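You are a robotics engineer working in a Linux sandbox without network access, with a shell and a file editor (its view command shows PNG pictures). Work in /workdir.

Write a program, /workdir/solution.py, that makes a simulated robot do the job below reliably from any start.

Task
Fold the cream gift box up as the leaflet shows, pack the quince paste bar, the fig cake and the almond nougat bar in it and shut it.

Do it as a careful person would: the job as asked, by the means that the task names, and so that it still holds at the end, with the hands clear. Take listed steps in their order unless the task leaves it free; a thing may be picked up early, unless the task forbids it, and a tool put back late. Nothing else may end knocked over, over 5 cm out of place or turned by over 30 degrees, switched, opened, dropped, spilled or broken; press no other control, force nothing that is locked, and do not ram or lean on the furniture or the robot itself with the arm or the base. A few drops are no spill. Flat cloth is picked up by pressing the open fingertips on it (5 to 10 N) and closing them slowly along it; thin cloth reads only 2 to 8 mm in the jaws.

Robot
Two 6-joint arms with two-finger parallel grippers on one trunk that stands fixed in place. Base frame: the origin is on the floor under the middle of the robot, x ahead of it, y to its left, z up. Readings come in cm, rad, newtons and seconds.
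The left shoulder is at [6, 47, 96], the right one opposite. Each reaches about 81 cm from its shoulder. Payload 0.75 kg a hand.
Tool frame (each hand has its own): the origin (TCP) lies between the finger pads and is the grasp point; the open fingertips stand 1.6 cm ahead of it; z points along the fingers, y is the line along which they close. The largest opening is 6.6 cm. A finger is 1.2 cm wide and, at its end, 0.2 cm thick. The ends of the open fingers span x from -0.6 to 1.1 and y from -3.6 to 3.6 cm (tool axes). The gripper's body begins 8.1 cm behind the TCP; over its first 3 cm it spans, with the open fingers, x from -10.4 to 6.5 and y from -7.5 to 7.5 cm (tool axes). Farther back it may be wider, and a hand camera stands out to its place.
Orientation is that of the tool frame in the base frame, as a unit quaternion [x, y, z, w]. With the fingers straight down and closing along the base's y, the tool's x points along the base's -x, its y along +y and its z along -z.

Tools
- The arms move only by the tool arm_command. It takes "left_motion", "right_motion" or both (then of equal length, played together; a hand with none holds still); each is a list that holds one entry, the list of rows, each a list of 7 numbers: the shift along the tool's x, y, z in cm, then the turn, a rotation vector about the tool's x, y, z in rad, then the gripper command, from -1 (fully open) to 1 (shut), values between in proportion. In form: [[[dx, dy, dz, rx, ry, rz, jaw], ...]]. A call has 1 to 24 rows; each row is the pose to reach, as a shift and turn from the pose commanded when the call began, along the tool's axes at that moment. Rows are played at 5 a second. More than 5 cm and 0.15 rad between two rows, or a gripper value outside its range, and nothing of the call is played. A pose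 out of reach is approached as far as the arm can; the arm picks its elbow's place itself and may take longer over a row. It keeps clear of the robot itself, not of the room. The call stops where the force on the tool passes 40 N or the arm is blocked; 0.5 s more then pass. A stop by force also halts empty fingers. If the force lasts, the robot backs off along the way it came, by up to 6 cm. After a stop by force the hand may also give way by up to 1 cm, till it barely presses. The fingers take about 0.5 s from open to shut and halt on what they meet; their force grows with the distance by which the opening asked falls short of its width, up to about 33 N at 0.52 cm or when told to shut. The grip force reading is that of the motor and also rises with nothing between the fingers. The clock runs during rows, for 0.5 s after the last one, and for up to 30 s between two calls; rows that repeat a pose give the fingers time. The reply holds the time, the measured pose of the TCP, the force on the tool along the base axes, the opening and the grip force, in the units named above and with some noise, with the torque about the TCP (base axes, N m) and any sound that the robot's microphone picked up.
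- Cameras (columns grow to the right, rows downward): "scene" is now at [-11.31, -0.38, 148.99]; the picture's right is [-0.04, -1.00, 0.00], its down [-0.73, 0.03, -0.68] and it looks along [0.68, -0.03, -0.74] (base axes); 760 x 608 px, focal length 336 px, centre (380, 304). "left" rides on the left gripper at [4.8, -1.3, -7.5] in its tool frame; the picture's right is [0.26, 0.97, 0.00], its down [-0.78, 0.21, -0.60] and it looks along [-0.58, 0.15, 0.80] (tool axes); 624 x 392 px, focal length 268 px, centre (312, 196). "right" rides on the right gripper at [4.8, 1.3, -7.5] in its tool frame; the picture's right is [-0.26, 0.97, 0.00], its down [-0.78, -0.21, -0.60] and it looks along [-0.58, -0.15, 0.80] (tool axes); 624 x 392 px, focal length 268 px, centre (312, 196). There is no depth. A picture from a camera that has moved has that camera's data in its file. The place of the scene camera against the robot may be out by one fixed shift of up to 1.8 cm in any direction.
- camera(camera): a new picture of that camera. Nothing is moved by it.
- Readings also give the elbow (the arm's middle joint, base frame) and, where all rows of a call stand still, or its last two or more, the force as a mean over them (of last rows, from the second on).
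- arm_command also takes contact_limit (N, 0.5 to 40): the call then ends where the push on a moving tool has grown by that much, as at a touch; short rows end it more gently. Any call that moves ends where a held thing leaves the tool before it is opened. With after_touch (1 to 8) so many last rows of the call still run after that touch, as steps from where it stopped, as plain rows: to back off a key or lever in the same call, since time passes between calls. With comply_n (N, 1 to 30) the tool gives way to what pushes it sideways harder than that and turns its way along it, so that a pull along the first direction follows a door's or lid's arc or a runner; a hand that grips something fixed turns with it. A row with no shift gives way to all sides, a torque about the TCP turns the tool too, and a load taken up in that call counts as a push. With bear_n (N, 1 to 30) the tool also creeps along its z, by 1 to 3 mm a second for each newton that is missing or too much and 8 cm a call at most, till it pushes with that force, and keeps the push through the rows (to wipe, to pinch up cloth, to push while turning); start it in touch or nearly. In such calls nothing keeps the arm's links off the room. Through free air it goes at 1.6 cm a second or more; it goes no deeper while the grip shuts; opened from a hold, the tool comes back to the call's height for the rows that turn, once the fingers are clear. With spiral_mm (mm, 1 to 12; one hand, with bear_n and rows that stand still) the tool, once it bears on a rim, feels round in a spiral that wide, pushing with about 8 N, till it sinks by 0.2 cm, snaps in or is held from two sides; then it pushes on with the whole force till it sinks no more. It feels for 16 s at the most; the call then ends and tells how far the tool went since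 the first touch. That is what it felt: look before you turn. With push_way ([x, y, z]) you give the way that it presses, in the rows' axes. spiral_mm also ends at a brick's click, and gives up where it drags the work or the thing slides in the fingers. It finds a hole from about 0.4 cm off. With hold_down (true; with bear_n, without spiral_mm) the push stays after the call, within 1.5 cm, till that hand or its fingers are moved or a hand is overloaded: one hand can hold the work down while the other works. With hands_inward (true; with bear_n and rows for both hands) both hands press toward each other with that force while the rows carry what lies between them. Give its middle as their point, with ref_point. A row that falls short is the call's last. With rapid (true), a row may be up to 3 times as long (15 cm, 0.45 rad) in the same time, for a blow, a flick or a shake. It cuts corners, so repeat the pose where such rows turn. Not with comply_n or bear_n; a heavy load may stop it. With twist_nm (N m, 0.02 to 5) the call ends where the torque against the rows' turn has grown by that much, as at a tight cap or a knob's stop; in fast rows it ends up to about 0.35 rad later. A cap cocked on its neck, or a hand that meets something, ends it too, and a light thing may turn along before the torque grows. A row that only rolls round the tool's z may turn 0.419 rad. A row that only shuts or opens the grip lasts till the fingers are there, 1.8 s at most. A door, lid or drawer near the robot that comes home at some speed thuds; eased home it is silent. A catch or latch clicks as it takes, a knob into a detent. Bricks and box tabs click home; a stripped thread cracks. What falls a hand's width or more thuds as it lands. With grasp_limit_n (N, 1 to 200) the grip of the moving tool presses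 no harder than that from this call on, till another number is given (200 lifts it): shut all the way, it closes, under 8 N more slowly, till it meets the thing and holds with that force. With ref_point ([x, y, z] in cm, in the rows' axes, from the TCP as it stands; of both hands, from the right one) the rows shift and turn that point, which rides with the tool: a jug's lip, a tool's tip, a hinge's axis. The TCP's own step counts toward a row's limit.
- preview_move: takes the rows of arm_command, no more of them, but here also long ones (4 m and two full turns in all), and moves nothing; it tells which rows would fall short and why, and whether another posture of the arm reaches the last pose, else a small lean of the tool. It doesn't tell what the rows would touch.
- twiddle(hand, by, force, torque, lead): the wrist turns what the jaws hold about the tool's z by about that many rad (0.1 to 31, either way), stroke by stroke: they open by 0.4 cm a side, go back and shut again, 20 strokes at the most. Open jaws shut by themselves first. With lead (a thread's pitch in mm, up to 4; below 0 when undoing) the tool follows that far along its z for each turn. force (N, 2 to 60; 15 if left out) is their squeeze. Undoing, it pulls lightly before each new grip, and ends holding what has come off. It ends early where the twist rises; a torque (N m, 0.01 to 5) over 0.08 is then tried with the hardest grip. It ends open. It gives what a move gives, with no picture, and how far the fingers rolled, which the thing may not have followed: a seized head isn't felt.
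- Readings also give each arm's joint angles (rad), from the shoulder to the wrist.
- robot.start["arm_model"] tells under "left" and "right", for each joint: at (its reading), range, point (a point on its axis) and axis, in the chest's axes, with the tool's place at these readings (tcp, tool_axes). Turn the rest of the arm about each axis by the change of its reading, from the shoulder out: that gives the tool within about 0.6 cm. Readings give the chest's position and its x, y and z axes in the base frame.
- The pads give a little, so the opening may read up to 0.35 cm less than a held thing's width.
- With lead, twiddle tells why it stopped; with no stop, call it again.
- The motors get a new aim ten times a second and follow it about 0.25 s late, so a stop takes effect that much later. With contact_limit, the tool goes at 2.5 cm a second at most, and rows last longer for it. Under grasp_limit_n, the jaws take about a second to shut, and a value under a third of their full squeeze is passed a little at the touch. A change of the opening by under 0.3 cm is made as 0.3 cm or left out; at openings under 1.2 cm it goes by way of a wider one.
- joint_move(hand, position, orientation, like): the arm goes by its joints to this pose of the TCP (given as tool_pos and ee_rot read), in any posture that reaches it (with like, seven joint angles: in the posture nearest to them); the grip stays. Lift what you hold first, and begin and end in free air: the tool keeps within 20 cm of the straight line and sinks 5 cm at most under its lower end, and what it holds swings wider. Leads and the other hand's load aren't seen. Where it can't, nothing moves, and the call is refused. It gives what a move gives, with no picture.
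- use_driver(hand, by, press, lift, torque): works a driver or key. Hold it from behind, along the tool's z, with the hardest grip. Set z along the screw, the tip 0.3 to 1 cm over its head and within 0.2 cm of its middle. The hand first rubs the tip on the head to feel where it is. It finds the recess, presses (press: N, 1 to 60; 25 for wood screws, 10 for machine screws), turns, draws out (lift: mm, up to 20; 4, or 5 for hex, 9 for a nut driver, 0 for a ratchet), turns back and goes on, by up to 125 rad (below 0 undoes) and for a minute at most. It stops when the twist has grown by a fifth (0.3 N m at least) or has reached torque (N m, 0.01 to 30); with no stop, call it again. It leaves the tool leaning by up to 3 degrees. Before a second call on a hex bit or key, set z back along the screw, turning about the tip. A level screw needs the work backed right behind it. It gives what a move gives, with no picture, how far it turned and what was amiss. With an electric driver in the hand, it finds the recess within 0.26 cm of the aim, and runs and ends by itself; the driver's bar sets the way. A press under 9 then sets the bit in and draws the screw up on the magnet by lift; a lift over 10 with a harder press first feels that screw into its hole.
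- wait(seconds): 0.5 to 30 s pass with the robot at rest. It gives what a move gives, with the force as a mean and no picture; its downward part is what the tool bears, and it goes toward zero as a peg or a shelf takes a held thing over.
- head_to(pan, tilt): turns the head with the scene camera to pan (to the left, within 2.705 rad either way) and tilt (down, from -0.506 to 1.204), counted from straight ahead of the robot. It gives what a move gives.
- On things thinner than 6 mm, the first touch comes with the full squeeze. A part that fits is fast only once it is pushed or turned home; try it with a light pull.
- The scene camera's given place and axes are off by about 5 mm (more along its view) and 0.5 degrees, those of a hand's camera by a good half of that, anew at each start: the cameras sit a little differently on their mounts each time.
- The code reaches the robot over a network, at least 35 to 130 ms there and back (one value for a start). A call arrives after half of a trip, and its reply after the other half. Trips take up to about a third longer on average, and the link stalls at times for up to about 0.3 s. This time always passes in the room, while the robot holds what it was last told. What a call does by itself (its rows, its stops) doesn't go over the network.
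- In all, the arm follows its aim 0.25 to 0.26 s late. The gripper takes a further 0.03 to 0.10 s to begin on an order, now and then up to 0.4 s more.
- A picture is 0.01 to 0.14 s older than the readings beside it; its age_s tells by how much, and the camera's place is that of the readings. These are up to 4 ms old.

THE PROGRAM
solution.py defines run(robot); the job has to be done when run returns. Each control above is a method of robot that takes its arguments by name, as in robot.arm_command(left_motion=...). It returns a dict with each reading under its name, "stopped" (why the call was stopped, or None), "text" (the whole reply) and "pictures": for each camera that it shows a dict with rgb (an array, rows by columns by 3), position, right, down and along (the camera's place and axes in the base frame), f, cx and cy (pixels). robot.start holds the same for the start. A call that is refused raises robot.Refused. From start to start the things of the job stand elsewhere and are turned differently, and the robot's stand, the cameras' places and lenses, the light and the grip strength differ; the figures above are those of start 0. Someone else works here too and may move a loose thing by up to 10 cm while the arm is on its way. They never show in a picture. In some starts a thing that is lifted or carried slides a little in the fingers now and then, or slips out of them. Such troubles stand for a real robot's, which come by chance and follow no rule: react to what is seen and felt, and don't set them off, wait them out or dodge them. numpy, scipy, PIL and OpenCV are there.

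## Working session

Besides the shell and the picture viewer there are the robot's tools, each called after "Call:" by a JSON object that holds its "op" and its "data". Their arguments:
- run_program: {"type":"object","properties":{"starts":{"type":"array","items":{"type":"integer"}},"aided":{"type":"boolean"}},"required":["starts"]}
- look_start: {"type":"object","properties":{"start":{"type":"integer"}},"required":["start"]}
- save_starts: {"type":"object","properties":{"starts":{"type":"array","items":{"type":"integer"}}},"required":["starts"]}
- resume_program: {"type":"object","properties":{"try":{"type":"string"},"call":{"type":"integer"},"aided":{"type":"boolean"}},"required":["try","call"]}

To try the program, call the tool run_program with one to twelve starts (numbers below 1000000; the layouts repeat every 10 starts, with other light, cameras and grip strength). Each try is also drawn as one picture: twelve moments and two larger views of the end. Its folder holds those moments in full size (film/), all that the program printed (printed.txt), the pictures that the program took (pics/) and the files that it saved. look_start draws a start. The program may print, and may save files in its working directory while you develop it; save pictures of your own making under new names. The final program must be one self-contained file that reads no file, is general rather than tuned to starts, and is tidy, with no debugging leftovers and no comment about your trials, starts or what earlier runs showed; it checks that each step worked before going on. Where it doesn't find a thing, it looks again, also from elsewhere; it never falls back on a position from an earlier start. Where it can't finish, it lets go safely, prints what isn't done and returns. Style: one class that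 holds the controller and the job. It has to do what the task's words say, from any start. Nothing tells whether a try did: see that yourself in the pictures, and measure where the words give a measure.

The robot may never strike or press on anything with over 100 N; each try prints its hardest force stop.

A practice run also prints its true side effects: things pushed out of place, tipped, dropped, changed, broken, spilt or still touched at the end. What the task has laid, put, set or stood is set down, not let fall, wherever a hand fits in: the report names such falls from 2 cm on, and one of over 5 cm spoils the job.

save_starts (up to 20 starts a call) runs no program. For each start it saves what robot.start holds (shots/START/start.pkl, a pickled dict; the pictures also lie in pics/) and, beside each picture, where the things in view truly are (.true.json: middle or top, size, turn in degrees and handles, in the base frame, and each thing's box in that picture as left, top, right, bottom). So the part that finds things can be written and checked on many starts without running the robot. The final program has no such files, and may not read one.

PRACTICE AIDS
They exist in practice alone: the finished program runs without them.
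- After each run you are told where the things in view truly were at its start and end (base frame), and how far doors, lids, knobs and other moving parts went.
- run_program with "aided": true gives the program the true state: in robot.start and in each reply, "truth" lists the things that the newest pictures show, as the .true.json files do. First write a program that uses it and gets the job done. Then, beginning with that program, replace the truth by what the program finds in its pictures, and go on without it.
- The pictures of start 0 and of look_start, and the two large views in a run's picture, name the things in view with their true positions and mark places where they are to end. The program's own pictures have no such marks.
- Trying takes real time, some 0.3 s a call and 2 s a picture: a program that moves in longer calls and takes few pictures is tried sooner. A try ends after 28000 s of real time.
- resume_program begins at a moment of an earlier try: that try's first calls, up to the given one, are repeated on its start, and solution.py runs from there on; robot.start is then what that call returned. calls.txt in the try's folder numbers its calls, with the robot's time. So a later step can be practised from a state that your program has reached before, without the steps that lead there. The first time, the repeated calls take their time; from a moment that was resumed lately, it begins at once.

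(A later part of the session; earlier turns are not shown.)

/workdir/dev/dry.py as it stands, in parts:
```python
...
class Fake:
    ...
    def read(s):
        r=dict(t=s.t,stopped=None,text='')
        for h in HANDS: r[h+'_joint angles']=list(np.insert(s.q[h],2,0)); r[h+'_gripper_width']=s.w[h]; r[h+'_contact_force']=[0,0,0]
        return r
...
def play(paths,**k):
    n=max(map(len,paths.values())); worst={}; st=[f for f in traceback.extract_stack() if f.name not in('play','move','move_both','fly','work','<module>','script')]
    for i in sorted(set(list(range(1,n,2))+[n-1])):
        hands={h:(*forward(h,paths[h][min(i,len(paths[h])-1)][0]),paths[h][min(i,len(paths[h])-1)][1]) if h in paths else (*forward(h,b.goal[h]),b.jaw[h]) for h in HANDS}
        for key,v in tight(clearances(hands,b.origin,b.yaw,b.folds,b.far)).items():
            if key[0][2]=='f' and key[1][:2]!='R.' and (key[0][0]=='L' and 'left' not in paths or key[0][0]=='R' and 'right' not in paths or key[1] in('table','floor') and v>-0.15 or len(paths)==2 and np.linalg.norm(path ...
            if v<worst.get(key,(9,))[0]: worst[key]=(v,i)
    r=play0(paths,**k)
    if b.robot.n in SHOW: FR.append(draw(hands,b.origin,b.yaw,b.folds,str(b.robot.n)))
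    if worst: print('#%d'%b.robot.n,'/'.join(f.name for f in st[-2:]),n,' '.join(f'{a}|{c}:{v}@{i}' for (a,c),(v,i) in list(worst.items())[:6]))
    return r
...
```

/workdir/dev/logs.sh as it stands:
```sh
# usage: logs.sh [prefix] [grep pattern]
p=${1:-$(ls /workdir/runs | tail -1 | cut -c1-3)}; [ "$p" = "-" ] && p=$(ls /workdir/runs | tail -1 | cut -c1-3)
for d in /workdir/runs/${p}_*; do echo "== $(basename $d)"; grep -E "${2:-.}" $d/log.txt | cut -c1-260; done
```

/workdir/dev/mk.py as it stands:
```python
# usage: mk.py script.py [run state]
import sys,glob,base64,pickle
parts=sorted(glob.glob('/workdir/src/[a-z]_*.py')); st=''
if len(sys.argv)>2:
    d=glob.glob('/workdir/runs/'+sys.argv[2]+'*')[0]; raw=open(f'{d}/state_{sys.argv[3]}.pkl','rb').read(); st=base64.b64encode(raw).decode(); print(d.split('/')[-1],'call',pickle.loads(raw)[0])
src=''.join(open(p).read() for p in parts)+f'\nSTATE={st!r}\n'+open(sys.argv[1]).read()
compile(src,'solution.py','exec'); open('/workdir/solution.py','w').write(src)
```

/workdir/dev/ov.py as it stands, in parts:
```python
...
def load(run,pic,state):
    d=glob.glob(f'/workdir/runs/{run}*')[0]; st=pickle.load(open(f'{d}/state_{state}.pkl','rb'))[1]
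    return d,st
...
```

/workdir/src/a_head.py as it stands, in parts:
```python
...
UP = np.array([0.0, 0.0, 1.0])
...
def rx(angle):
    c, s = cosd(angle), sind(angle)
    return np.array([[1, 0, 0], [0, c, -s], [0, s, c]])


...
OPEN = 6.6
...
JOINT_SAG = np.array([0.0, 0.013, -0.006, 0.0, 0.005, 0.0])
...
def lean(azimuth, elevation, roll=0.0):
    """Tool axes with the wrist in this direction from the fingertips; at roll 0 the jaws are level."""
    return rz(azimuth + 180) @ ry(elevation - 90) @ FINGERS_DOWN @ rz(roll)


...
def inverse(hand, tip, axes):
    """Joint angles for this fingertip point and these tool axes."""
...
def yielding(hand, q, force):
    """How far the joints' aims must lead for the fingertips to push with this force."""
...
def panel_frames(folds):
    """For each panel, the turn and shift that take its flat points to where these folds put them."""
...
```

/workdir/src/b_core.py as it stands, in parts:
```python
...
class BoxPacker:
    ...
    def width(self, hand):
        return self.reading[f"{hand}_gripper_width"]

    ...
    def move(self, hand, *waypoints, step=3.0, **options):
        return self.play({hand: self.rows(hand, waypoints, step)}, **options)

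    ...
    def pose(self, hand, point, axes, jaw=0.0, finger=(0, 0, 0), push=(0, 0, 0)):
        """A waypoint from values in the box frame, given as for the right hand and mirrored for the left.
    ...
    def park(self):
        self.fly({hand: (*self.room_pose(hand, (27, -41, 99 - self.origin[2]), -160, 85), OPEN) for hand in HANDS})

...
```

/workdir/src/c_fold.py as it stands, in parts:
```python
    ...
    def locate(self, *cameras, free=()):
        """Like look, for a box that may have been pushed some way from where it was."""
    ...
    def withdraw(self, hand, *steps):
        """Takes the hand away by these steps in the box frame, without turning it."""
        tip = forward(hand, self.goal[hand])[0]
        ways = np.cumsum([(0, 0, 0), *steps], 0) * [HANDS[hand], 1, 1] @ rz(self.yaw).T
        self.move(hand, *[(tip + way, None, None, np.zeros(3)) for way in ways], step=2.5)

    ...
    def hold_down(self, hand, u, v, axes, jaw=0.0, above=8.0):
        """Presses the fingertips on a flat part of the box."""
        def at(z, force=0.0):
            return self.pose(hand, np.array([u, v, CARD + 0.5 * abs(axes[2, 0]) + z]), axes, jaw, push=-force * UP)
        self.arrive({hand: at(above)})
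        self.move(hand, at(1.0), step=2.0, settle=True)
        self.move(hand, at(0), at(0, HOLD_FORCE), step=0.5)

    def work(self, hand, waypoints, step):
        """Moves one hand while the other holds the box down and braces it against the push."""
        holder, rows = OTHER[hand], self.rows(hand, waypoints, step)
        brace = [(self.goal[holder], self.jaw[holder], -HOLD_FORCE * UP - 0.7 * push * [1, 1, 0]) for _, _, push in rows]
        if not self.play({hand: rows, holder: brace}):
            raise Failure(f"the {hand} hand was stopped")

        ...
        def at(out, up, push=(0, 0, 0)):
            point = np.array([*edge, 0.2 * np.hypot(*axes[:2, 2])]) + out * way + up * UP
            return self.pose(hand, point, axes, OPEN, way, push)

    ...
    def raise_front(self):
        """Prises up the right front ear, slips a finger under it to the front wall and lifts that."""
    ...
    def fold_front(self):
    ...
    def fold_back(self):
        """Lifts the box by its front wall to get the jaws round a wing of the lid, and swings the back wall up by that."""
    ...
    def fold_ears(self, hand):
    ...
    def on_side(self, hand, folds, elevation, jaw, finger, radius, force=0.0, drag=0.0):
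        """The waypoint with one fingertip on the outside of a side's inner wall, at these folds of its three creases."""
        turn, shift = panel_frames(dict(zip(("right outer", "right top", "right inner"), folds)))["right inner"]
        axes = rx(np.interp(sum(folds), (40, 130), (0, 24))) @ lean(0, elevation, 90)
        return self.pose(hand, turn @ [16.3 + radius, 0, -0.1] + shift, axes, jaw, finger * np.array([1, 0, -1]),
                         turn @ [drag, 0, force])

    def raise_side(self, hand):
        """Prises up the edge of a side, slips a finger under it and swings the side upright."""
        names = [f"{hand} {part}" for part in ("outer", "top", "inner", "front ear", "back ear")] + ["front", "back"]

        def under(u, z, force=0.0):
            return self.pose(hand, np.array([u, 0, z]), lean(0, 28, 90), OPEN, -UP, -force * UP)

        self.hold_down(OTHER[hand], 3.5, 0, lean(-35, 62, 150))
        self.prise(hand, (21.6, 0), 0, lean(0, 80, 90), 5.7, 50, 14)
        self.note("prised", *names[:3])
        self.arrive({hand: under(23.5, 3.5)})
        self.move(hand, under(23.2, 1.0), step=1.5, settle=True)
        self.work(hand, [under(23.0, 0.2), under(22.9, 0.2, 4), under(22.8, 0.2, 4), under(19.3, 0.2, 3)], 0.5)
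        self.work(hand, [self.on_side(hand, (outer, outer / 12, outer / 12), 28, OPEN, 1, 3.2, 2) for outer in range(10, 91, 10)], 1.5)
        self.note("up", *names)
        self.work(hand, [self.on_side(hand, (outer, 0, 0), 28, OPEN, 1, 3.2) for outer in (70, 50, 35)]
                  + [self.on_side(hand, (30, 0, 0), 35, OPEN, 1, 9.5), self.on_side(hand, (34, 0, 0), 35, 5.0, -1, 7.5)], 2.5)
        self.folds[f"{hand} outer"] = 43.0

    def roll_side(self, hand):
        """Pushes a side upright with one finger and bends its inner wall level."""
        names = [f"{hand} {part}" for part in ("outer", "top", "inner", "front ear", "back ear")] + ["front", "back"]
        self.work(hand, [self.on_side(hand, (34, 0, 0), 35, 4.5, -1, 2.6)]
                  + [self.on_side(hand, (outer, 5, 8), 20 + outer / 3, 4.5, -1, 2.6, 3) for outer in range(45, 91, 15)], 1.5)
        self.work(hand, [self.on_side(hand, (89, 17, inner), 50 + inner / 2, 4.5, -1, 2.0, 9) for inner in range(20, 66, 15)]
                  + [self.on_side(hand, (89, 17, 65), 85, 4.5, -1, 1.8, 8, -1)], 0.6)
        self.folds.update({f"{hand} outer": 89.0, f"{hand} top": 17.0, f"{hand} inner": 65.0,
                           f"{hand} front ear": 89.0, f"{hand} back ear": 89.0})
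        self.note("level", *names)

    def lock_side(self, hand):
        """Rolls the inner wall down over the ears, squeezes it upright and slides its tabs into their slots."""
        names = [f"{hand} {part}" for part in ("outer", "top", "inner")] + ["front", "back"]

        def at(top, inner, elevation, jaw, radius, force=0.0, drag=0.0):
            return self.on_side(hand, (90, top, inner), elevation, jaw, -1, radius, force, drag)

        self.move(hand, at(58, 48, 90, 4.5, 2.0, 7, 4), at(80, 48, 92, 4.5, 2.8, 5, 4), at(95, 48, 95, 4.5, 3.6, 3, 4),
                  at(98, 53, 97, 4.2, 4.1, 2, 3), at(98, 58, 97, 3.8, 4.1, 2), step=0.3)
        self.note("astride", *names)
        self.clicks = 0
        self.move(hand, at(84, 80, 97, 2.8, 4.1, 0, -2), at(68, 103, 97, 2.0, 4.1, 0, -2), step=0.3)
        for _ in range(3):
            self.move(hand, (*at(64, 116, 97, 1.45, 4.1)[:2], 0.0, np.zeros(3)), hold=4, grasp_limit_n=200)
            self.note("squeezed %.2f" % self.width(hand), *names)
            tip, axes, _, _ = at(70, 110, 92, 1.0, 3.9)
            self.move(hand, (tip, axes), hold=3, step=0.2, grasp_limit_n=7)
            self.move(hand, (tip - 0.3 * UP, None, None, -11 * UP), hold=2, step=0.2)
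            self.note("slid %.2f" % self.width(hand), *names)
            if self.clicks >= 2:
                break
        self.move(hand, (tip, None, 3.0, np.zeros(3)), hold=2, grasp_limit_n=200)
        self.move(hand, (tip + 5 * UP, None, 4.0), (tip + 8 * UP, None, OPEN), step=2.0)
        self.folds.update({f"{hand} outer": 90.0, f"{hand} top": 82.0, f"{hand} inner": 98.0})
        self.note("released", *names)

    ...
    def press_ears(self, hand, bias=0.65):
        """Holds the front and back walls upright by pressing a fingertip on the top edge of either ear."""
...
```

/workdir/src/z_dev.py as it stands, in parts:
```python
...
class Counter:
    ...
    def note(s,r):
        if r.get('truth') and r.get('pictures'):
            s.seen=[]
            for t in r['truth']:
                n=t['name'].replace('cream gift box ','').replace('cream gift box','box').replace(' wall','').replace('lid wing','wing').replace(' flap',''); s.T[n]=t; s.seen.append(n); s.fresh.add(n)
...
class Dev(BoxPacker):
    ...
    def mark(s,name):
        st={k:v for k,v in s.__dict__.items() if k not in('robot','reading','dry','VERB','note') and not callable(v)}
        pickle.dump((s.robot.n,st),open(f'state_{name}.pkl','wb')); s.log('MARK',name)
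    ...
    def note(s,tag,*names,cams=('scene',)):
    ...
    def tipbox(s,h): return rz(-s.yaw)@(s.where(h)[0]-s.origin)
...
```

```bash
cd /workdir && sh dev/logs.sh
```

```text
== 048_start7
#243 413s    astride Louter:89 Ltop:98 Linner:54 front:~86 back:~83 box [38.7, 0.4, 74.1] -90.0 F [1 0 4] [-1  2 19]
#246 416s    squeezed 0.94 Louter:90 Ltop:70 Linner:110 front:~85 back:~83 box [38.9, 0.3, 74.2] -90.0 F [ 4  1 -2] [-1  1 20]
   #248 TEXT ['heard: click, click']
#249 419s    slid 0.94 Louter:90 Ltop:81 Linner:100 front:~86 back:~83 box [38.9, 0.3, 74.1] -90.0 F [ 0  0 11] [ 0  1 19]
#252 422s    released Louter:90 Ltop:80 Linner:99 front:~86 back:~83 box [38.9, 0.3, 74.2] -90.0 F [ 1  0 -4] [ 0  1 19]
#254 425s    free front:~86 back:~82 Louter:90 Ltop:80 Linner:99 Rfe:78 Rbe:78 box [38.9, 0.3, 74.1] -90.0 F [ 1  0 -4] [-1  1 -5]
#258 432s    look 303 err [-0.36 -0.29] -0.4 {}
#258 432s MARK one
#266 447s    look 235 err [-0.43 -0.3 ] -0.2 {}
#271 458s    prised Router:0 Rtop:2 Rinner:16 box [39.0, 0.2, 74.1] -90.0 F [-1  0 16] [-5  6 -4]
#278 472s    up Router:80 Rtop:10 Rinner:28 Rfe:88 Rbe:88 front:88 back:87 box [39.0, 0.2, 74.1] -90.0 F [ 0  1 18] [ 4 -3  3]
#279 474s MARK up2
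   #281 TEXT ["right hand out of reach, approached as far as the arm can: row 3 (row 3: the arm can't take that pose from this posture; short by 0.4 cm and 0.017 rad)"]
#281 479s Traceback (most recent call last):
  File "solution.py", line 1176, in run
    try: script(b)
         ~~~~~~^^^
  File "solution.py", line 1185, in script
    b.raise_side('right'); b.mark('up2'); b.roll_side('right'); b.mark('level2'); b.lock_side('right')
                                          ~~~~~~~~~~~^^^^^^^^^
  File "solution.py", line 946, in roll_side
    self.work(hand, [self.on_side(hand, (89, 17, inner), 50 + inner / 2, 4.5, -1, 2.0, 9) for inner in range(20, 66, 15)]
    ~~~~~~~~~^^^^^^^^^^^^^^^^^^^^^^^^^^^^^^^^^^^^^^^^^^^^^^^^^^^^^^^^^^^^^^^^^^^^^^^^^^^^^^^^^^^^^^^^^^^^^^^^^^^^^^^^^^^^
              + [self.on_side(hand, (89, 17, 65), 85, 4.5, -1, 1.8, 8, -1)], 0.6)
              ^^^^^^^^^^^^^^^^^^^^^^^^^^^^^^^^^^^^^^^^^^^^^^^^^^^^^^^^^^^^^^^^^^^
  File "solution.py", line 1152, in work
    super().work(h,*a,**k)
    ~~~~~~~~~~~~^^^^^^^^^^
  File "solution.py", line 792, in work
    raise Failure(f"the {hand} hand was stopped")
<run_path>.Failure: the right hand was stopped
```

```bash
cd /workdir && cat > dev/s14.py <<'E'
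def script(b):
    for hand in ('right',):
        for w in [b.on_side(hand, (34, 0, 0), 35, 4.5, -1, 2.6)]+[b.on_side(hand, (outer, 5, 8), 20 + outer / 3, 4.5, -1, 2.6, 3) for outer in range(45, 91, 15)]+[b.on_side(hand, (89, 17, inner), 50 + inner / 2, 4.5, -1, 2.0, 9) for inner in range(20, 66, 15)]:
            q=inverse(hand,w[0],w[1]); print(q, q-b.offset[hand]-JOINT_SAG+yielding(hand,q,w[3]))
    print(b.offset, b.goal)
E
python3 dev/mk.py dev/s14.py 048 up2 && CHECK=0 python3 dev/dry.py; python3 - <<'E'
import pickle,numpy as np
np.set_printoptions(precision=2,suppress=True)
d=pickle.load(open('/workdir/runs/048_start7/data.pkl','rb'))
for x in d[-4:]: print(x[0],x[1],x[2])
m=pickle.load(open('/workdir/shots/7/start.pkl','rb'))['arm_model']['right']
print([j['range'] for j in m['joints']] if 'joints' in m else m.keys())
E
```

```text
048_start7 call 279
[ 0.31  0.62  2.11  1.57  0.9  -1.06] [ 0.34  0.62  2.11  1.51  0.84 -1.04]
[ 0.35  0.56  2.13  1.64  0.85 -1.12] [ 0.4   0.55  2.13  1.59  0.8  -1.1 ]
[ 0.44  0.48  2.14  1.64  0.71 -1.06] [ 0.49  0.47  2.13  1.58  0.66 -1.04]
[ 0.54  0.43  2.12  1.62  0.55 -0.99] [ 0.59  0.42  2.12  1.57  0.5  -0.97]
[ 0.64  0.41  2.08  1.58  0.39 -0.9 ] [ 0.69  0.4   2.08  1.52  0.34 -0.88]
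[ 0.76  0.39  2.06  1.19  0.13 -0.48] [ 0.83  0.39  2.06  1.13  0.09 -0.46]
[ 0.84  0.4   2.   -0.14  0.18  0.89] [ 0.89  0.4   2.01 -0.19  0.12  0.91]
[ 0.89  0.42  1.92 -0.43  0.36  1.21] [ 0.94  0.43  1.92 -0.48  0.31  1.23]
[ 0.95  0.47  1.82 -0.51  0.55  1.32] [ 0.98  0.48  1.83 -0.56  0.49  1.34]
{'left': array([ 0.01, -0.01,  0.01,  0.  , -0.02, -0.02]), 'right': array([-0.03, -0.01,  0.01,  0.06,  0.05, -0.02])} {'left': array([0.91, 0.68, 1.71, 0.1 , 0.26, 2.48]), 'right': array([ 0.19,  0.53,  2.16,  1.43,  0.95, -1.02])}
dry ok, calls 0 time 0
right [ 0.69  0.39  2.07  1.52  0.34 -0.88] [ 0.68  0.41  2.08  1.52  0.35 -0.9 ]
left [0.92 0.72 1.72 0.09 0.29 2.5 ] [0.9  0.7  1.69 0.11 0.28 2.47]
right [ 0.81  0.39  2.06  1.09  0.07 -0.41] [ 0.81  0.4   2.06  1.09  0.08 -0.41]
left [0.91 0.68 1.69 0.1  0.28 2.48] [0.91 0.7  1.69 0.1  0.28 2.48]
dict_keys(['at', 'range', 'point', 'axis', 'slides', 'tcp', 'tool_axes'])
```

```bash
cd /workdir && cat > dev/s15.py <<'E'
def script(b):
    for cx in (37,39,41):
      for tilt,v in ((24,0),(15,-2),(8,-2.5),(0,-2.5)):
        b.origin=np.array([cx,0,74.]); b.yaw=-90.; out=[]
        for folds,el,r in (((90,5,8),50,2.6),((89,17,20),55,2),((89,17,20),60,2),((89,17,35),67,2),((89,17,50),75,2),((89,17,65),85,1.8),((90,98,53),97,4.1)):
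            turn, shift = panel_frames(dict(zip(("right outer", "right top", "right inner"), folds)))["right inner"]
            w=b.pose('right', turn @ [16.3 + r, v, -0.1] + shift, rx(tilt) @ lean(0, el, 90), 4.5, -np.array([1, 0, -1]))
            try: q=inverse('right',w[0],w[1]); out.append(f'{el}:{q[3]:.1f}/{q[4]:.2f}')
            except OutOfReach as e: out.append(f'{el}:X')
        print(cx,tilt,*out)
E
python3 dev/mk.py dev/s15.py 048 up2 && CHECK=0 python3 dev/dry.py; python3 -c "
import pickle
m=pickle.load(open('/workdir/shots/7/start.pkl','rb'))['arm_model']['right']; print(m['range'])"
```

```text
048_start7 call 279
37 24 50:2.1/0.34 55:2.0/0.21 60:X 67:-0.2/0.15 75:-0.5/0.35 85:-0.5/0.60 97:-0.6/0.84
37 15 50:1.7/0.37 55:1.4/0.28 60:0.9/0.24 67:0.3/0.30 75:-0.1/0.45 85:-0.3/0.68 97:-0.4/0.89
37 8 50:1.4/0.45 55:1.2/0.39 60:0.9/0.38 67:0.4/0.44 75:0.1/0.57 85:-0.1/0.77 97:-0.2/0.97
37 0 50:1.2/0.58 55:1.0/0.54 60:0.8/0.55 67:0.5/0.61 75:0.3/0.72 85:0.1/0.90 97:-0.1/1.08
39 24 50:1.9/0.34 55:1.8/0.22 60:1.3/0.12 67:-0.1/0.17 75:-0.4/0.36 85:-0.5/0.60 97:-0.6/0.84
39 15 50:1.6/0.39 55:1.3/0.31 60:0.9/0.28 67:0.3/0.33 75:-0.1/0.48 85:-0.2/0.70 97:-0.4/0.91
39 8 50:1.3/0.48 55:1.1/0.42 60:0.8/0.42 67:0.4/0.47 75:0.1/0.60 85:-0.1/0.79 97:-0.2/0.99
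39 0 50:1.2/0.61 55:1.0/0.58 60:0.8/0.59 67:0.5/0.64 75:0.3/0.76 85:0.1/0.93 97:-0.1/1.11
41 24 50:1.8/0.35 55:1.7/0.24 60:1.1/0.16 67:0.1/0.20 75:-0.3/0.37 85:-0.5/0.61 97:-0.6/0.85
41 15 50:1.5/0.42 55:1.2/0.34 60:0.8/0.31 67:0.3/0.36 75:-0.0/0.50 85:-0.2/0.71 97:-0.4/0.93
41 8 50:1.3/0.51 55:1.1/0.46 60:0.8/0.46 67:0.4/0.51 75:0.1/0.63 85:-0.1/0.82 97:-0.2/1.01
41 0 50:1.1/0.64 55:0.9/0.61 60:0.7/0.63 67:0.5/0.68 75:0.3/0.79 85:0.1/0.97 97:-0.1/1.14
dry ok, calls 0 time 0
[[-3.05433, 3.05433], [-1.81514, 1.22173], [0.0, 0.0], [0.03491, 3.10669], [-3.05433, 3.05433], [-1.8326, 2.19911], [-3.05433, 3.05433]]
```

```bash
cd /workdir && python3 - <<'E'
p='src/c_fold.py'; s=open(p).read()
s=s.replace('''        axes = rx(np.interp(sum(folds), (40, 130), (0, 24))) @ lean(0, elevation, 90)
        return self.pose(hand, turn @ [16.3 + radius, 0, -0.1] + shift,''','''        axes = rx(np.interp(elevation, (45, 62, 85), (0, 7, 21))) @ lean(0, elevation, 90)
        return self.pose(hand, turn @ [16.3 + radius, -0.8, -0.1] + shift,''')
open(p,'w').write(s)
p='dev/dry.py'; s=open(p).read()
s=s.replace("    r=play0(paths,**k)\n","""    for h,pa in paths.items():
        Q=np.array([r[0] for r in pa])
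        if np.ptp(Q,axis=0).max()>1e-6 and (Q[:,4].min()<0.27 or abs(Q[:,[3,5]]).max()>2.85 or Q[:,1].max()>1.1): worst[('JOINT',h)]=(f'pitch{Q[:,4].min():.2f},tw{abs(Q[:,3]).max():.2f},roll{abs(Q[:,5]).max():.2f},sh{Q[:,1].max():.2f}',0)
    if os.environ.get('ONLY'): worst={k:v for k,v in worst.items() if __import__('re').search(os.environ['ONLY'],k[0]+'|'+k[1])}
    r=play0(paths,**k)
""")
open(p,'w').write(s)
E
cat > dev/s15.py <<'E'
def script(b):
    b.raise_front(); b.fold_front(); b.fold_back(); b.fold_ears('left'); b.withdraw('right',(0,0,8)); b.hold_down('left',14,0,lean(0,45),OPEN); b.fold_ears('right')
    b.withdraw('left',(0,0,8)); b.withdraw('right',(0,0,8)); b.park()
    b.raise_side('left'); b.roll_side('left'); b.withdraw('right',(2,-1,9)); b.press_ears('right'); b.clicks=2; b.lock_side('left')
    b.withdraw('right',(0,0,8)); b.folds.update({'front':87.,'back':87.,'right front ear':78.,'right back ear':78.})
    b.withdraw('right',(12,-3,2)); b.withdraw('left',(12,-3,2)); b.park(); b.locate(); b.mark('one')
    b.raise_side('right'); b.mark('up2'); b.roll_side('right'); b.mark('level2'); b.lock_side('right')
E
python3 dev/mk.py dev/s15.py 016 ready && ONLY='JOINT|d405|rail|cam' python3 dev/dry.py | cut -c1-170 | awk '{k=$2$4$5; if(k!=p)print; p=k}' | grep -v "lock_side [1-3] "
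```

```text
016_start7 call 47
#58 raise_front/prise 14 L.d405|R.rail:1.6@13
#59 raise_front/prise 6 L.d405|R.rail:1.6@1
#108 fold_back 6 JOINT|right:pitch0.26,tw0.38,roll0.22,sh0.53@0
#144 fold_ears 28 L.rail|left wing:0.6@27
#178 fold_ears 28 R.cam|right front ear:0.7@27
#192 raise_side/hold_down 4 JOINT|right:pitch0.26,tw0.04,roll2.57,sh0.64@0
#193 raise_side/hold_down 6 JOINT|right:pitch0.24,tw0.05,roll2.55,sh0.67@0
#217 withdraw 8 JOINT|right:pitch0.24,tw0.05,roll2.55,sh0.67@0
#231 lock_side 18 R.rail|right wing:-0.6@1 R.rail|lid:-0.5@1 R.rail|tuck:-0.3@1 L.d405|tuck:0.5@1 L.rail|R.d405:0.5@13 L.d405|lid:0.4@15
#268 withdraw 9 R.rail|right wing:-0.6@1 R.rail|lid:-0.5@1 R.rail|tuck:-0.5@5 L.rail|R.d405:1.5@1
#275 raise_side/hold_down 4 L.rail|left wing:0.7@3 JOINT|left:pitch0.26,tw0.04,roll2.57,sh0.64@0
#276 raise_side/hold_down 6 L.rail|left wing:0.7@1 JOINT|left:pitch0.24,tw0.05,roll2.55,sh0.67@0
#277 prise/arrive 10 L.rail|left wing:0.7@1
#278 raise_side/prise 3 L.rail|left wing:0.7@1
#285 raise_side/arrive 3 L.rail|left wing:0.7@1
#288 raise_side 2 L.rail|left wing:0.7@1
#295 roll_side 12 L.rail|left wing:0.7@1
#300 lock_side 18 L.rail|left wing:0.7@1
dry ok, calls 289 time 345
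```

```bash
cd /workdir && sed -i 's/self.hold_down(OTHER\[hand\], 3.5, 0, lean(-35, 62, 150))/self.hold_down(OTHER[hand], 3.5, -1.0, lean(-24, 62, 160))/' src/c_fold.py && cat > dev/s14.py <<'E'
def script(b):
    b.raise_side('right'); b.mark('up2'); b.roll_side('right'); b.mark('level2'); b.lock_side('right')
    b.withdraw('left',(0,-1,9),(12,0,0)); b.withdraw('right',(12,-3,2)); b.park(); b.locate(); b.note('two','front','back','lid','left top','right top'); b.mark('two')
E
python3 dev/mk.py dev/s14.py 048 one && ONLY='JOINT|d405|rail|cam' python3 dev/dry.py | cut -c1-170 | awk '{k=$2$4$5; if(k!=p)print; p=k}' | grep -v "lock_side [1-3] "
```

```text
048_start7 call 258
dry ok, calls 71 time 81
```

Call:
{"op": "resume_program", "data": {"try": "048_start7", "call": 258, "aided": true}}

```text
start 7: the program ran to its end; ended at 515 s after 52 calls; force stops 0; side effects: none; picture: runs/049_start7/film.png
truly, at the start (base frame, cm): cream gift box middle [37.3, -10.1, 74.1], turned -60.0 degrees; quince paste bar middle [36.7, 33.9, 75.0], turned -105.0 degrees; cream gift box inside top [37.6, -9.9, 74.3], turned -60.0 degrees; fig cake middle [46.9, 31.6, 75.0], turned 27.0 degrees; almond nougat bar middle [30.0, -37.5, 75.0], turned -171.0 degrees; cream gift box left inner wall middle [27.8, 6.3, 74.1], turned to 0.0 degrees (shut 90.0, open 0.0); cream gift box left wall top middle [29.3, 3.8, 74.1], turned to 0.0 degrees (shut 90.0, open 0.0); cream gift box left back ear middle [38.2, 4.9, 74.1], turned to 0.0 degrees (shut 90.0, open 0.0); cream gift box front wall middle [30.1, -14.3, 74.1], turned to 0.0 degrees (shut 90.0, open 0.0); cream gift box left outer wall middle [30.8, 1.2, 74.1], turned to -0.0 degrees (shut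 90.0, open 0.0); cream gift box right front ear middle [36.4, -25.0, 74.1], turned to -0.0 degrees (shut 90.0, open 0.0); cream gift box left lid wing middle [46.2, 8.0, 74.1], turned to 0.0 degrees (shut 90.0, open 0.0); cream gift box right outer wall middle [43.8, -21.3, 74.1], turned to -0.0 degrees (shut 90.0, open 0.0); cream gift box left front ear middle [23.9, -3.4, 74.1], turned to -0.0 degrees (shut 90.0, open 0.0); cream gift box right wall top middle [45.3, -23.9, 74.1], turned to 0.0 degrees (shut 90.0, open 0.0); cream gift box back wall middle [44.6, -5.8, 74.1], turned to -0.0 degrees (shut 90.0, open 0.0)
truly, at the end (base frame, cm): cream gift box middle [38.9, 0.1, 74.1], turned -90.0 degrees; quince paste bar middle [36.0, 46.3, 75.0], turned -179.0 degrees; cream gift box inside top [39.3, 0.1, 74.3], turned -90.0 degrees; fig cake middle [48.0, 46.4, 75.0], turned 1.0 degrees; almond nougat bar middle [31.1, -45.7, 75.0], turned -180.0 degrees; cream gift box right wall top middle [38.9, -13.5, 78.7], turned to 34.3 degrees (shut 90.0, open 0.0); cream gift box right lid wing middle [45.0, -11.0, 85.2], turned to -1.4 degrees (shut 90.0, open 0.0); cream gift box left lid wing middle [44.4, 11.2, 85.2], turned to 18.2 degrees (shut 90.0, open 0.0); cream gift box right inner wall middle [38.9, -11.1, 79.9], turned to 73.8 degrees (shut 90.0, open 0.0); cream gift box left wall top middle [39.0, 10.2, 79.5], turned to 80.4 degrees (shut 90.0, open 0.0); cream gift box right outer wall middle [38.9, -11.8, 76.2], turned to 51.6 degrees (shut 90.0, open 0.0); cream gift box right front ear middle [35.6, -10.1, 76.8], turned to 85.1 degrees (shut 90.0, open 0.0); cream gift box left outer wall middle [39.0, 10.5, 76.8], turned to 89.5 degrees (shut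 90.0, open 0.0); cream gift box left inner wall middle [39.0, 9.8, 77.0], turned to 98.7 degrees (shut 90.0, open 0.0)
truly, parts that move: cream gift box left inner wall turns from 90 (shut) to 0 (open) degrees: 0 at the start, 0 to 110.4 on the way, 98.7 at the end; cream gift box left wall top turns from 90 (shut) to 0 (open) degrees: 0 at the start, 0 to 98.1 on the way, 80.4 at the end; cream gift box left back ear turns from 90 (shut) to 0 (open) degrees: 0 at the start, 0 to 90 on the way, 89.5 at the end; cream gift box front wall turns from 90 (shut) to 0 (open) degrees: 0 at the start, 0 to 90.2 on the way, 87.8 at the end; cream gift box left outer wall turns from 90 (shut) to 0 (open) degrees: -0 at the start, -0 to 90.5 on the way, 89.5 at the end; cream gift box right front ear turns from 90 (shut) to 0 (open) degrees: -0 at the start, -0 to 90.1 on the way, 85.1 at the end; cream gift box left lid wing turns from 90 (shut) to 0 (open) degrees: 0 at the start, 0 to 18.3 on the way, 18.2 at the end; cream gift box right outer wall turns from 90 (shut) to 0 (open) degrees: -0 at the start, -0 to 90.6 on the way, 51.6 at the end
```

```bash
cd /workdir && sh dev/logs.sh
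```

```text
== 049_start7
#266 446s    look 233 err [-0.45 -0.39] -0.2 {}
#271 458s    prised Router:0 Rtop:0 Rinner:16 box [39.0, 0.3, 74.1] -90.0 F [-4 -3 20] [-5  7 -4]
#278 472s    up Router:80 Rtop:8 Rinner:28 Rfe:88 Rbe:88 front:88 back:87 box [39.0, 0.3, 74.1] -90.0 F [-5 -3 18] [ 4 -5  3]
#279 475s MARK up2
#282 480s    level Router:83 Rtop:17 Rinner:87 Rfe:89 Rbe:89 front:88 back:87 box [39.0, 0.3, 74.1] -90.0 F [ 0  0 20] [ 3 -2  5]
#282 480s MARK level2
#284 484s    astride Router:90 Rtop:13 Rinner:138 front:88 back:87 box [39.0, 0.3, 74.1] -90.0 F [ 0  0 20] [-3 -1  3]
#287 487s    squeezed 1.01 Router:91 Rtop:54 Rinner:124 front:88 back:88 box [39.0, 0.2, 74.1] -90.0 F [ 0  0 18] [-4  0 -3]
#290 490s    slid 0.85 Router:90 Rtop:60 Rinner:120 front:88 back:88 box [39.0, 0.2, 74.1] -90.0 F [ 0  0 16] [ 3 -3 19]
#292 492s    squeezed 0.88 Router:90 Rtop:60 Rinner:119 front:88 back:88 box [39.0, 0.2, 74.1] -90.0 F [ 0 -1 20] [ 5 -3  3]
#295 496s    slid 0.88 Router:90 Rtop:60 Rinner:119 front:88 back:88 box [39.0, 0.2, 74.1] -90.0 F [ 0  0 17] [-2  0 12]
#297 498s    squeezed 0.86 Router:90 Rtop:62 Rinner:118 front:88 back:88 box [39.0, 0.1, 74.3] -90.0 tilt 1 F [-1 -2 20] [ 6 -3 -3]
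#300 501s    slid 0.88 Router:90 Rtop:61 Rinner:119 front:88 back:88 box [38.9, 0.1, 74.1] -90.0 F [ 1  0 18] [-2  0 11]
#303 504s    released Router:52 Rtop:34 Rinner:74 front:88 back:88 box [38.9, 0.1, 74.1] -90.0 F [ 0  0 18] [ 0  0 -5]
#307 514s    look 223 err [-0.33 -0.18] -0.7 {}
#310 514s    two front:~84 back:~82 lid:? Ltop:80 Rtop:34 box [38.9, 0.1, 74.1] -90.0 F [0 5 0] [-1  0 -3]
#310 514s MARK two
```

```bash
cd /workdir && python3 - <<'E'
p='src/c_fold.py'; s=open(p).read()
a=s.index('        for _ in range(3):\n            self.move(hand, (*at(64'); b=s.index('        self.move(hand, (tip, None, 3.0, np.zeros(3))')
s=s[:a]+'''        self.move(hand, (*at(64, 116, 97, 1.45, 4.1)[:2], 0.0, np.zeros(3)), hold=4)
        self.note("squeezed %.2f" % self.width(hand), *names)
        tip, axes, _, _ = at(70, 110, 92, 1.0, 3.9)
        for grip in (7, 12, 17):
            self.move(hand, (tip, axes, None, np.zeros(3)), hold=3, step=0.2, grasp_limit_n=4)
            self.move(hand, (tip,), hold=3, grasp_limit_n=grip)
            self.note("gripped %.2f %s" % (self.width(hand), self.tipbox(hand)), *names)
            self.move(hand, (tip - 0.3 * UP, None, None, -1.7 * grip * UP), hold=2, step=0.2)
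            self.note("slid %.2f %s" % (self.width(hand), self.tipbox(hand)), *names)
            if self.clicks >= 2:
                break
'''+s[b:]
s=s.replace('''        self.work(hand, [self.on_side(hand, (89, 17, inner), 50 + inner / 2, 4.5, -1, 2.0, 9) for inner in range(20, 66, 15)]
                  + [self.on_side(hand, (89, 17, 65), 85, 4.5, -1, 1.8, 8, -1)], 0.6)
        self.folds.update({f"{hand} outer": 89.0, f"{hand} top": 17.0, f"{hand} inner": 65.0,''','''        self.work(hand, [self.on_side(hand, (90, top, inner), elevation, 4.5, -1, radius, 7, 3)
                         for top, inner, elevation, radius in ((18, 18, 58, 2.0), (34, 22, 68, 1.8), (46, 32, 78, 1.8), (47, 45, 86, 1.9))], 0.5)
        self.folds.update({f"{hand} outer": 89.0, f"{hand} top": 47.0, f"{hand} inner": 45.0,''')
open(p,'w').write(s)
E
cat > dev/s14.py <<'E'
def script(b):
    b.lock_side('right')
E
python3 dev/mk.py dev/s14.py 049 level2 && CHECK=0 python3 dev/dry.py
```

```text
049_start7 call 282
dry ok, calls 41 time 26
```

Call:
{"op": "resume_program", "data": {"try": "049_start7", "call": 282, "aided": true}}

```text
start 7: the program ran to its end; ended at 508 s after 23 calls; force stops 0; side effects: gift is still touched; picture: runs/050_start7/film.png
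truly, at the start (base frame, cm): cream gift box middle [37.3, -10.1, 74.1], turned -60.0 degrees; quince paste bar middle [36.7, 33.9, 75.0], turned -105.0 degrees; cream gift box inside top [37.6, -9.9, 74.3], turned -60.0 degrees; fig cake middle [46.9, 31.6, 75.0], turned 27.0 degrees; almond nougat bar middle [30.0, -37.5, 75.0], turned -171.0 degrees; cream gift box left inner wall middle [27.8, 6.3, 74.1], turned to 0.0 degrees (shut 90.0, open 0.0); cream gift box left wall top middle [29.3, 3.8, 74.1], turned to 0.0 degrees (shut 90.0, open 0.0); cream gift box left back ear middle [38.2, 4.9, 74.1], turned to 0.0 degrees (shut 90.0, open 0.0); cream gift box front wall middle [30.1, -14.3, 74.1], turned to 0.0 degrees (shut 90.0, open 0.0); cream gift box left outer wall middle [30.8, 1.2, 74.1], turned to -0.0 degrees (shut 90.0, open 0.0); cream gift box right front ear middle [36.4, -25.0, 74.1], turned to -0.0 degrees (shut 90.0, open 0.0); cream gift box left lid wing middle [46.2, 8.0, 74.1], turned to 0.0 degrees (shut 90.0, open 0.0); cream gift box right outer wall middle [43.8, -21.3, 74.1], turned to -0.0 degrees (shut 90.0, open 0.0); cream gift box left front ear middle [23.9, -3.4, 74.1], turned to -0.0 degrees (shut 90.0, open 0.0); cream gift box right wall top middle [45.3, -23.9, 74.1], turned to 0.0 degrees (shut 90.0, open 0.0); cream gift box back wall middle [44.6, -5.8, 74.1], turned to -0.0 degrees (shut 90.0, open 0.0)
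truly, at the end (base frame, cm): cream gift box middle [39.0, 0.1, 74.1], turned -90.0 degrees; quince paste bar middle [36.0, 46.3, 75.0], turned -179.0 degrees; cream gift box inside top [39.4, 0.1, 74.3], turned -90.0 degrees; fig cake middle [48.0, 46.4, 75.0], turned 1.0 degrees; almond nougat bar middle [31.1, -45.7, 75.0], turned -180.0 degrees; cream gift box left inner wall middle [39.0, 9.8, 77.0], turned to 98.7 degrees (shut 90.0, open 0.0); cream gift box right inner wall middle [39.0, -11.1, 79.9], turned to 74.3 degrees (shut 90.0, open 0.0); cream gift box front wall middle [33.1, 0.1, 76.8], turned to 87.6 degrees (shut 90.0, open 0.0); cream gift box left outer wall middle [38.9, 10.5, 76.8], turned to 89.5 degrees (shut 90.0, open 0.0); cream gift box right lid wing middle [45.1, -11.0, 85.2], turned to -1.4 degrees (shut 90.0, open 0.0); cream gift box right wall top middle [39.0, -13.5, 78.7], turned to 34.5 degrees (shut 90.0, open 0.0); cream gift box back wall middle [44.8, 0.1, 76.8], turned to 87.7 degrees (shut 90.0, open 0.0); cream gift box right outer wall middle [39.0, -11.9, 76.2], turned to 51.7 degrees (shut 90.0, open 0.0); cream gift box lid middle [45.0, 0.1, 85.0], turned to 1.5 degrees (shut 90.0, open 0.0); cream gift box left lid wing middle [44.4, 11.1, 85.2], turned to 18.2 degrees (shut 90.0, open 0.0); cream gift box tuck flap middle [45.1, 0.1, 92.9], turned to 0.0 degrees (shut 90.0, open 0.0)
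truly, parts that move: cream gift box left inner wall turns from 90 (shut) to 0 (open) degrees: 0 at the start, 0 to 98.7 on the way, 98.7 at the end; cream gift box left wall top turns from 90 (shut) to 0 (open) degrees: 0 at the start, 0 to 80.4 on the way, 80.4 at the end; cream gift box left back ear turns from 90 (shut) to 0 (open) degrees: 0 at the start, 0 to 0 on the way, 0 at the end; cream gift box front wall turns from 90 (shut) to 0 (open) degrees: 0 at the start, 0 to 90.2 on the way, 87.6 at the end; cream gift box left outer wall turns from 90 (shut) to 0 (open) degrees: -0 at the start, -0 to 89.5 on the way, 89.5 at the end; cream gift box right front ear turns from 90 (shut) to 0 (open) degrees: -0 at the start, -0 to 90.1 on the way, 84.9 at the end; cream gift box left lid wing turns from 90 (shut) to 0 (open) degrees: 0 at the start, 0 to 18.3 on the way, 18.2 at the end; cream gift box right outer wall turns from 90 (shut) to 0 (open) degrees: -0 at the start, -0 to 90.6 on the way, 51.7 at the end
```

```bash
cd /workdir && sh dev/logs.sh; cat > dev/s14.py <<'E'
def script(b):
    b.roll_side('right'); b.mark('level2'); b.lock_side('right')
    b.withdraw('left',(0,-1,9),(12,0,0)); b.withdraw('right',(12,-3,2)); b.park(); b.locate(); b.note('two','front','back','lid','left top','right top'); b.mark('two')
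E
python3 dev/mk.py dev/s14.py 049 up2 && CHECK=0 python3 dev/dry.py
```

```text
== 050_start7
#284 484s    astride Router:90 Rtop:13 Rinner:139 front:88 back:87 box [39.0, 0.3, 74.1] -90.0 F [ 0  0 18] [-4  0  2]
#287 488s    squeezed 0.99 Router:91 Rtop:54 Rinner:124 front:88 back:88 box [39.0, 0.1, 74.1] -90.0 F [ 0  0 18] [-4  0 -1]
#290 491s    gripped 0.85 [10.24 -0.97  1.62] Router:90 Rtop:59 Rinner:121 front:88 back:88 box [39.0, 0.2, 74.1] -90.0 F [ 0  0 19] [-4  1 -4]
#292 492s    slid 0.85 [10.29 -0.97  1.52] Router:90 Rtop:60 Rinner:120 front:88 back:88 box [39.0, 0.2, 74.1] -90.0 F [ 0  0 17] [ 6 -5 22]
#295 496s    gripped 0.85 [10.24 -1.    1.66] Router:90 Rtop:60 Rinner:120 front:88 back:88 box [39.0, 0.1, 74.2] -90.0 F [ 0  0 19] [-3  0 -7]
#297 498s    slid 0.85 [10.18 -0.98  1.58] Router:90 Rtop:61 Rinner:119 front:88 back:88 box [39.0, 0.1, 74.1] -90.0 F [ 0  0 16] [ 5 -4 27]
#300 502s    gripped 0.85 [10.22 -1.05  1.65] Router:90 Rtop:60 Rinner:119 front:88 back:88 box [39.0, 0.1, 74.2] -90.0 F [ 0  0 20] [ 0  0 -8]
#302 504s    slid 0.86 [10.26 -1.06  1.26] Router:90 Rtop:61 Rinner:118 front:88 back:88 box [39.0, 0.1, 74.1] -90.0 F [ 0  0 16] [ 1  0 28]
#305 508s    released Router:52 Rtop:34 Rinner:74 front:88 back:88 box [39.0, 0.1, 74.1] -90.0 F [-1 -1 17] [ 0  0 -5]
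049_start7 call 279
dry ok, calls 52 time 41
```

Call:
{"op": "resume_program", "data": {"try": "049_start7", "call": 279, "aided": true}}

```text
start 7: the program ran to its end; ended at 518 s after 35 calls; force stops 0; side effects: none; picture: runs/051_start7/film.png
truly, at the start (base frame, cm): cream gift box middle [37.3, -10.1, 74.1], turned -60.0 degrees; quince paste bar middle [36.7, 33.9, 75.0], turned -105.0 degrees; cream gift box inside top [37.6, -9.9, 74.3], turned -60.0 degrees; fig cake middle [46.9, 31.6, 75.0], turned 27.0 degrees; almond nougat bar middle [30.0, -37.5, 75.0], turned -171.0 degrees; cream gift box left inner wall middle [27.8, 6.3, 74.1], turned to 0.0 degrees (shut 90.0, open 0.0); cream gift box left wall top middle [29.3, 3.8, 74.1], turned to 0.0 degrees (shut 90.0, open 0.0); cream gift box left back ear middle [38.2, 4.9, 74.1], turned to 0.0 degrees (shut 90.0, open 0.0); cream gift box front wall middle [30.1, -14.3, 74.1], turned to 0.0 degrees (shut 90.0, open 0.0); cream gift box left outer wall middle [30.8, 1.2, 74.1], turned to -0.0 degrees (shut 90.0, open 0.0); cream gift box right front ear middle [36.4, -25.0, 74.1], turned to -0.0 degrees (shut 90.0, open 0.0); cream gift box left lid wing middle [46.2, 8.0, 74.1], turned to 0.0 degrees (shut 90.0, open 0.0); cream gift box right outer wall middle [43.8, -21.3, 74.1], turned to -0.0 degrees (shut 90.0, open 0.0); cream gift box left front ear middle [23.9, -3.4, 74.1], turned to -0.0 degrees (shut 90.0, open 0.0); cream gift box right wall top middle [45.3, -23.9, 74.1], turned to 0.0 degrees (shut 90.0, open 0.0); cream gift box back wall middle [44.6, -5.8, 74.1], turned to -0.0 degrees (shut 90.0, open 0.0)
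truly, at the end (base frame, cm): cream gift box middle [38.8, -0.1, 74.1], turned -91.0 degrees; quince paste bar middle [36.0, 46.3, 75.0], turned -179.0 degrees; cream gift box inside top [39.2, -0.1, 74.3], turned -91.0 degrees; fig cake middle [48.0, 46.4, 75.0], turned 1.0 degrees; almond nougat bar middle [31.1, -45.7, 75.0], turned -180.0 degrees; cream gift box right wall top middle [38.5, -13.7, 78.7], turned to 34.4 degrees (shut 90.0, open 0.0); cream gift box right lid wing middle [44.7, -11.3, 85.2], turned to -1.4 degrees (shut 90.0, open 0.0); cream gift box right inner wall middle [38.6, -11.3, 79.9], turned to 72.6 degrees (shut 90.0, open 0.0); cream gift box left lid wing middle [44.4, 10.9, 85.2], turned to 18.2 degrees (shut 90.0, open 0.0); cream gift box right outer wall middle [38.6, -12.1, 76.2], turned to 51.6 degrees (shut 90.0, open 0.0); cream gift box left wall top middle [38.9, 10.0, 79.5], turned to 80.4 degrees (shut 90.0, open 0.0); cream gift box right front ear middle [35.3, -10.2, 76.8], turned to 85.1 degrees (shut 90.0, open 0.0); cream gift box left outer wall middle [38.9, 10.3, 76.8], turned to 89.5 degrees (shut 90.0, open 0.0); cream gift box left inner wall middle [38.9, 9.6, 77.0], turned to 98.7 degrees (shut 90.0, open 0.0); cream gift box tuck flap middle [44.9, -0.2, 92.9], turned to 0.0 degrees (shut 90.0, open 0.0)
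truly, parts that move: cream gift box left inner wall turns from 90 (shut) to 0 (open) degrees: 0 at the start, 0 to 98.7 on the way, 98.7 at the end; cream gift box left wall top turns from 90 (shut) to 0 (open) degrees: 0 at the start, 0 to 80.4 on the way, 80.4 at the end; cream gift box left back ear turns from 90 (shut) to 0 (open) degrees: 0 at the start, 0 to 0 on the way, 0 at the end; cream gift box front wall turns from 90 (shut) to 0 (open) degrees: 0 at the start, 0 to 90.2 on the way, 87.8 at the end; cream gift box left outer wall turns from 90 (shut) to 0 (open) degrees: -0 at the start, -0 to 89.5 on the way, 89.5 at the end; cream gift box right front ear turns from 90 (shut) to 0 (open) degrees: -0 at the start, -0 to 90.1 on the way, 85.1 at the end; cream gift box left lid wing turns from 90 (shut) to 0 (open) degrees: 0 at the start, 0 to 18.3 on the way, 18.2 at the end; cream gift box right outer wall turns from 90 (shut) to 0 (open) degrees: -0 at the start, -0 to 90.6 on the way, 51.6 at the end
```

```bash
cd /workdir && sh dev/logs.sh
```

```text
== 051_start7
#284 480s    level Router:88 Rtop:23 Rinner:81 Rfe:89 Rbe:? front:88 back:87 box [39.0, 0.3, 74.1] -90.0 F [-2  0 21] [ 6 -2  4]
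#284 480s MARK level2
#286 484s    astride Router:90 Rtop:18 Rinner:134 front:88 back:87 box [39.0, 0.3, 74.1] -90.0 F [-1  0 18] [-4  0  3]
#289 487s    squeezed 1.06 Router:91 Rtop:52 Rinner:125 front:88 back:88 box [39.0, 0.1, 74.1] -90.0 F [ 0  2 19] [-6  0 -1]
#292 490s    gripped 1.10 [10.25 -1.04  1.62] Router:90 Rtop:54 Rinner:122 front:88 back:88 box [39.0, 0.1, 74.1] -90.0 F [ 0  1 18] [-3  1 -4]
#294 492s    slid 0.92 [10.31 -1.2   0.62] Router:90 Rtop:59 Rinner:120 front:88 back:88 box [39.0, 0.1, 74.1] -90.0 F [ 1  2 17] [-2  0  8]
#297 495s    gripped 0.88 [10.35 -1.41  0.78] Router:90 Rtop:60 Rinner:120 front:88 back:88 box [38.9, 0.0, 74.2] -90.0 F [ 0  0 18] [ -9   4 -13]
#299 497s    slid 0.86 [10.33 -1.4   0.66] Router:90 Rtop:60 Rinner:119 front:88 back:88 box [38.9, 0.0, 74.1] -91.0 F [ 1  1 15] [-2  0 16]
#302 501s    gripped 0.86 [10.37 -1.52  0.81] Router:90 Rtop:60 Rinner:119 front:88 back:88 box [38.8, -0.1, 74.2] -91.0 F [ 0  0 17] [ -4   1 -12]
#304 503s    slid 0.86 [10.41 -1.53  0.54] Router:90 Rtop:62 Rinner:118 front:88 back:88 box [38.8, -0.1, 74.1] -91.0 F [ 1  1 15] [ 2 -1 22]
#307 507s    released Router:52 Rtop:34 Rinner:73 front:88 back:88 box [38.8, -0.1, 74.1] -91.0 F [ 0  0 16] [ 0  0 -5]
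#311 517s    look 219 err [-0.44 -0.18] -0.5 {}
#314 517s    two front:~84 back:? lid:? Ltop:80 Rtop:34 box [38.8, -0.1, 74.1] -91.0 F [1 5 1] [ 0  0 -4]
#314 517s MARK two
```

```bash
cd /workdir && python3 - <<'E'
p='src/c_fold.py'; s=open(p).read()
a=s.index('    def roll_side'); b=s.index('        self.note("astride"')
s=s[:a]+'''    def roll_side(self, hand):
        """Pushes a side upright with one finger, just above its top strip so that the strip bends first."""
        names = [f"{hand} {part}" for part in ("outer", "top", "inner")] + ["front", "back"]
        self.work(hand, [self.on_side(hand, (34, 0, 0), 35, 4.5, -1, 1.8)]
                  + [self.on_side(hand, (outer, 5, 8), 20 + outer / 3, 4.5, -1, 2.4 - outer / 53, 2) for outer in range(45, 91, 15)], 1.5)
        self.note(f"upright {self.tipbox(hand)}", *names)
        self.work(hand, [self.on_side(hand, (90, top, 14 + top / 4), 50 + top / 2, 4.5, -1, 0.7, 12) for top in (10, 22, 34, 46)], 0.3)
        self.work(hand, [(None, None, None, -10 * UP)], 0.3)
        self.folds.update({f"{hand} outer": 89.0, f"{hand} top": 46.0, f"{hand} inner": 25.0,
                           f"{hand} front ear": 89.0, f"{hand} back ear": 89.0})
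        self.note(f"level {self.tipbox(hand)}", *names)

    def lock_side(self, hand):
        """Rolls the inner wall down over the ears, squeezes it upright and slides its tabs into their slots."""
        names = [f"{hand} {part}" for part in ("outer", "top", "inner")] + ["front", "back"]

        def at(top, inner, elevation, jaw, radius, force=0.0, drag=0.0):
            return self.on_side(hand, (90, top, inner), elevation, jaw, -1, radius, force, drag)

        self.move(hand, at(62, 26, 80, 4.5, 0.7, 14), at(80, 27, 86, 4.5, 0.7, 14, 2), at(98, 28, 90, 4.5, 0.8, 14, 4), step=0.3)
        self.note(f"top {self.tipbox(hand)}", *names)
        self.move(hand, at(98, 36, 90, 4.5, 1.6, 7, 6), at(98, 44, 93, 4.5, 2.8, 4, 4),
                  at(98, 53, 97, 4.2, 4.1, 2, 3), at(98, 58, 97, 3.8, 4.1, 2), step=0.3)
'''+s[b:]
open(p,'w').write(s)
E
python3 dev/mk.py dev/s14.py 049 up2 && ONLY='JOINT|d405|rail|cam' python3 dev/dry.py
```

```text
049_start7 call 279
#280 roll_side 12 L.rail|left wing:0.8@1
#284 roll_side 9 L.rail|left wing:0.8@1
#285 roll_side 1 L.rail|left wing:0.8@0
#289 lock_side 6 L.rail|left wing:0.8@1
#293 lock_side 13 L.rail|left wing:0.8@1
#297 lock_side 2 L.rail|left wing:0.8@1
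#298 lock_side 1 L.rail|left wing:0.8@0
#302 lock_side 2 L.rail|left wing:0.8@1
#303 lock_side 1 L.rail|left wing:0.8@0
#307 lock_side 3 L.rail|left wing:0.8@1
#311 lock_side 3 L.rail|left wing:0.8@1
#312 lock_side 1 L.rail|left wing:0.8@0
#316 lock_side 5 L.rail|left wing:0.8@1
#320 lock_side 5 L.rail|left wing:0.8@1
#321 lock_side 1 L.rail|left wing:0.8@0
#325 lock_side 6 L.rail|left wing:0.8@1
#329 lock_side 6 L.rail|left wing:0.8@1
#330 lock_side 5 L.rail|left wing:0.8@1
#334 withdraw 13 L.rail|left wing:0.8@1
dry ok, calls 60 time 43
```

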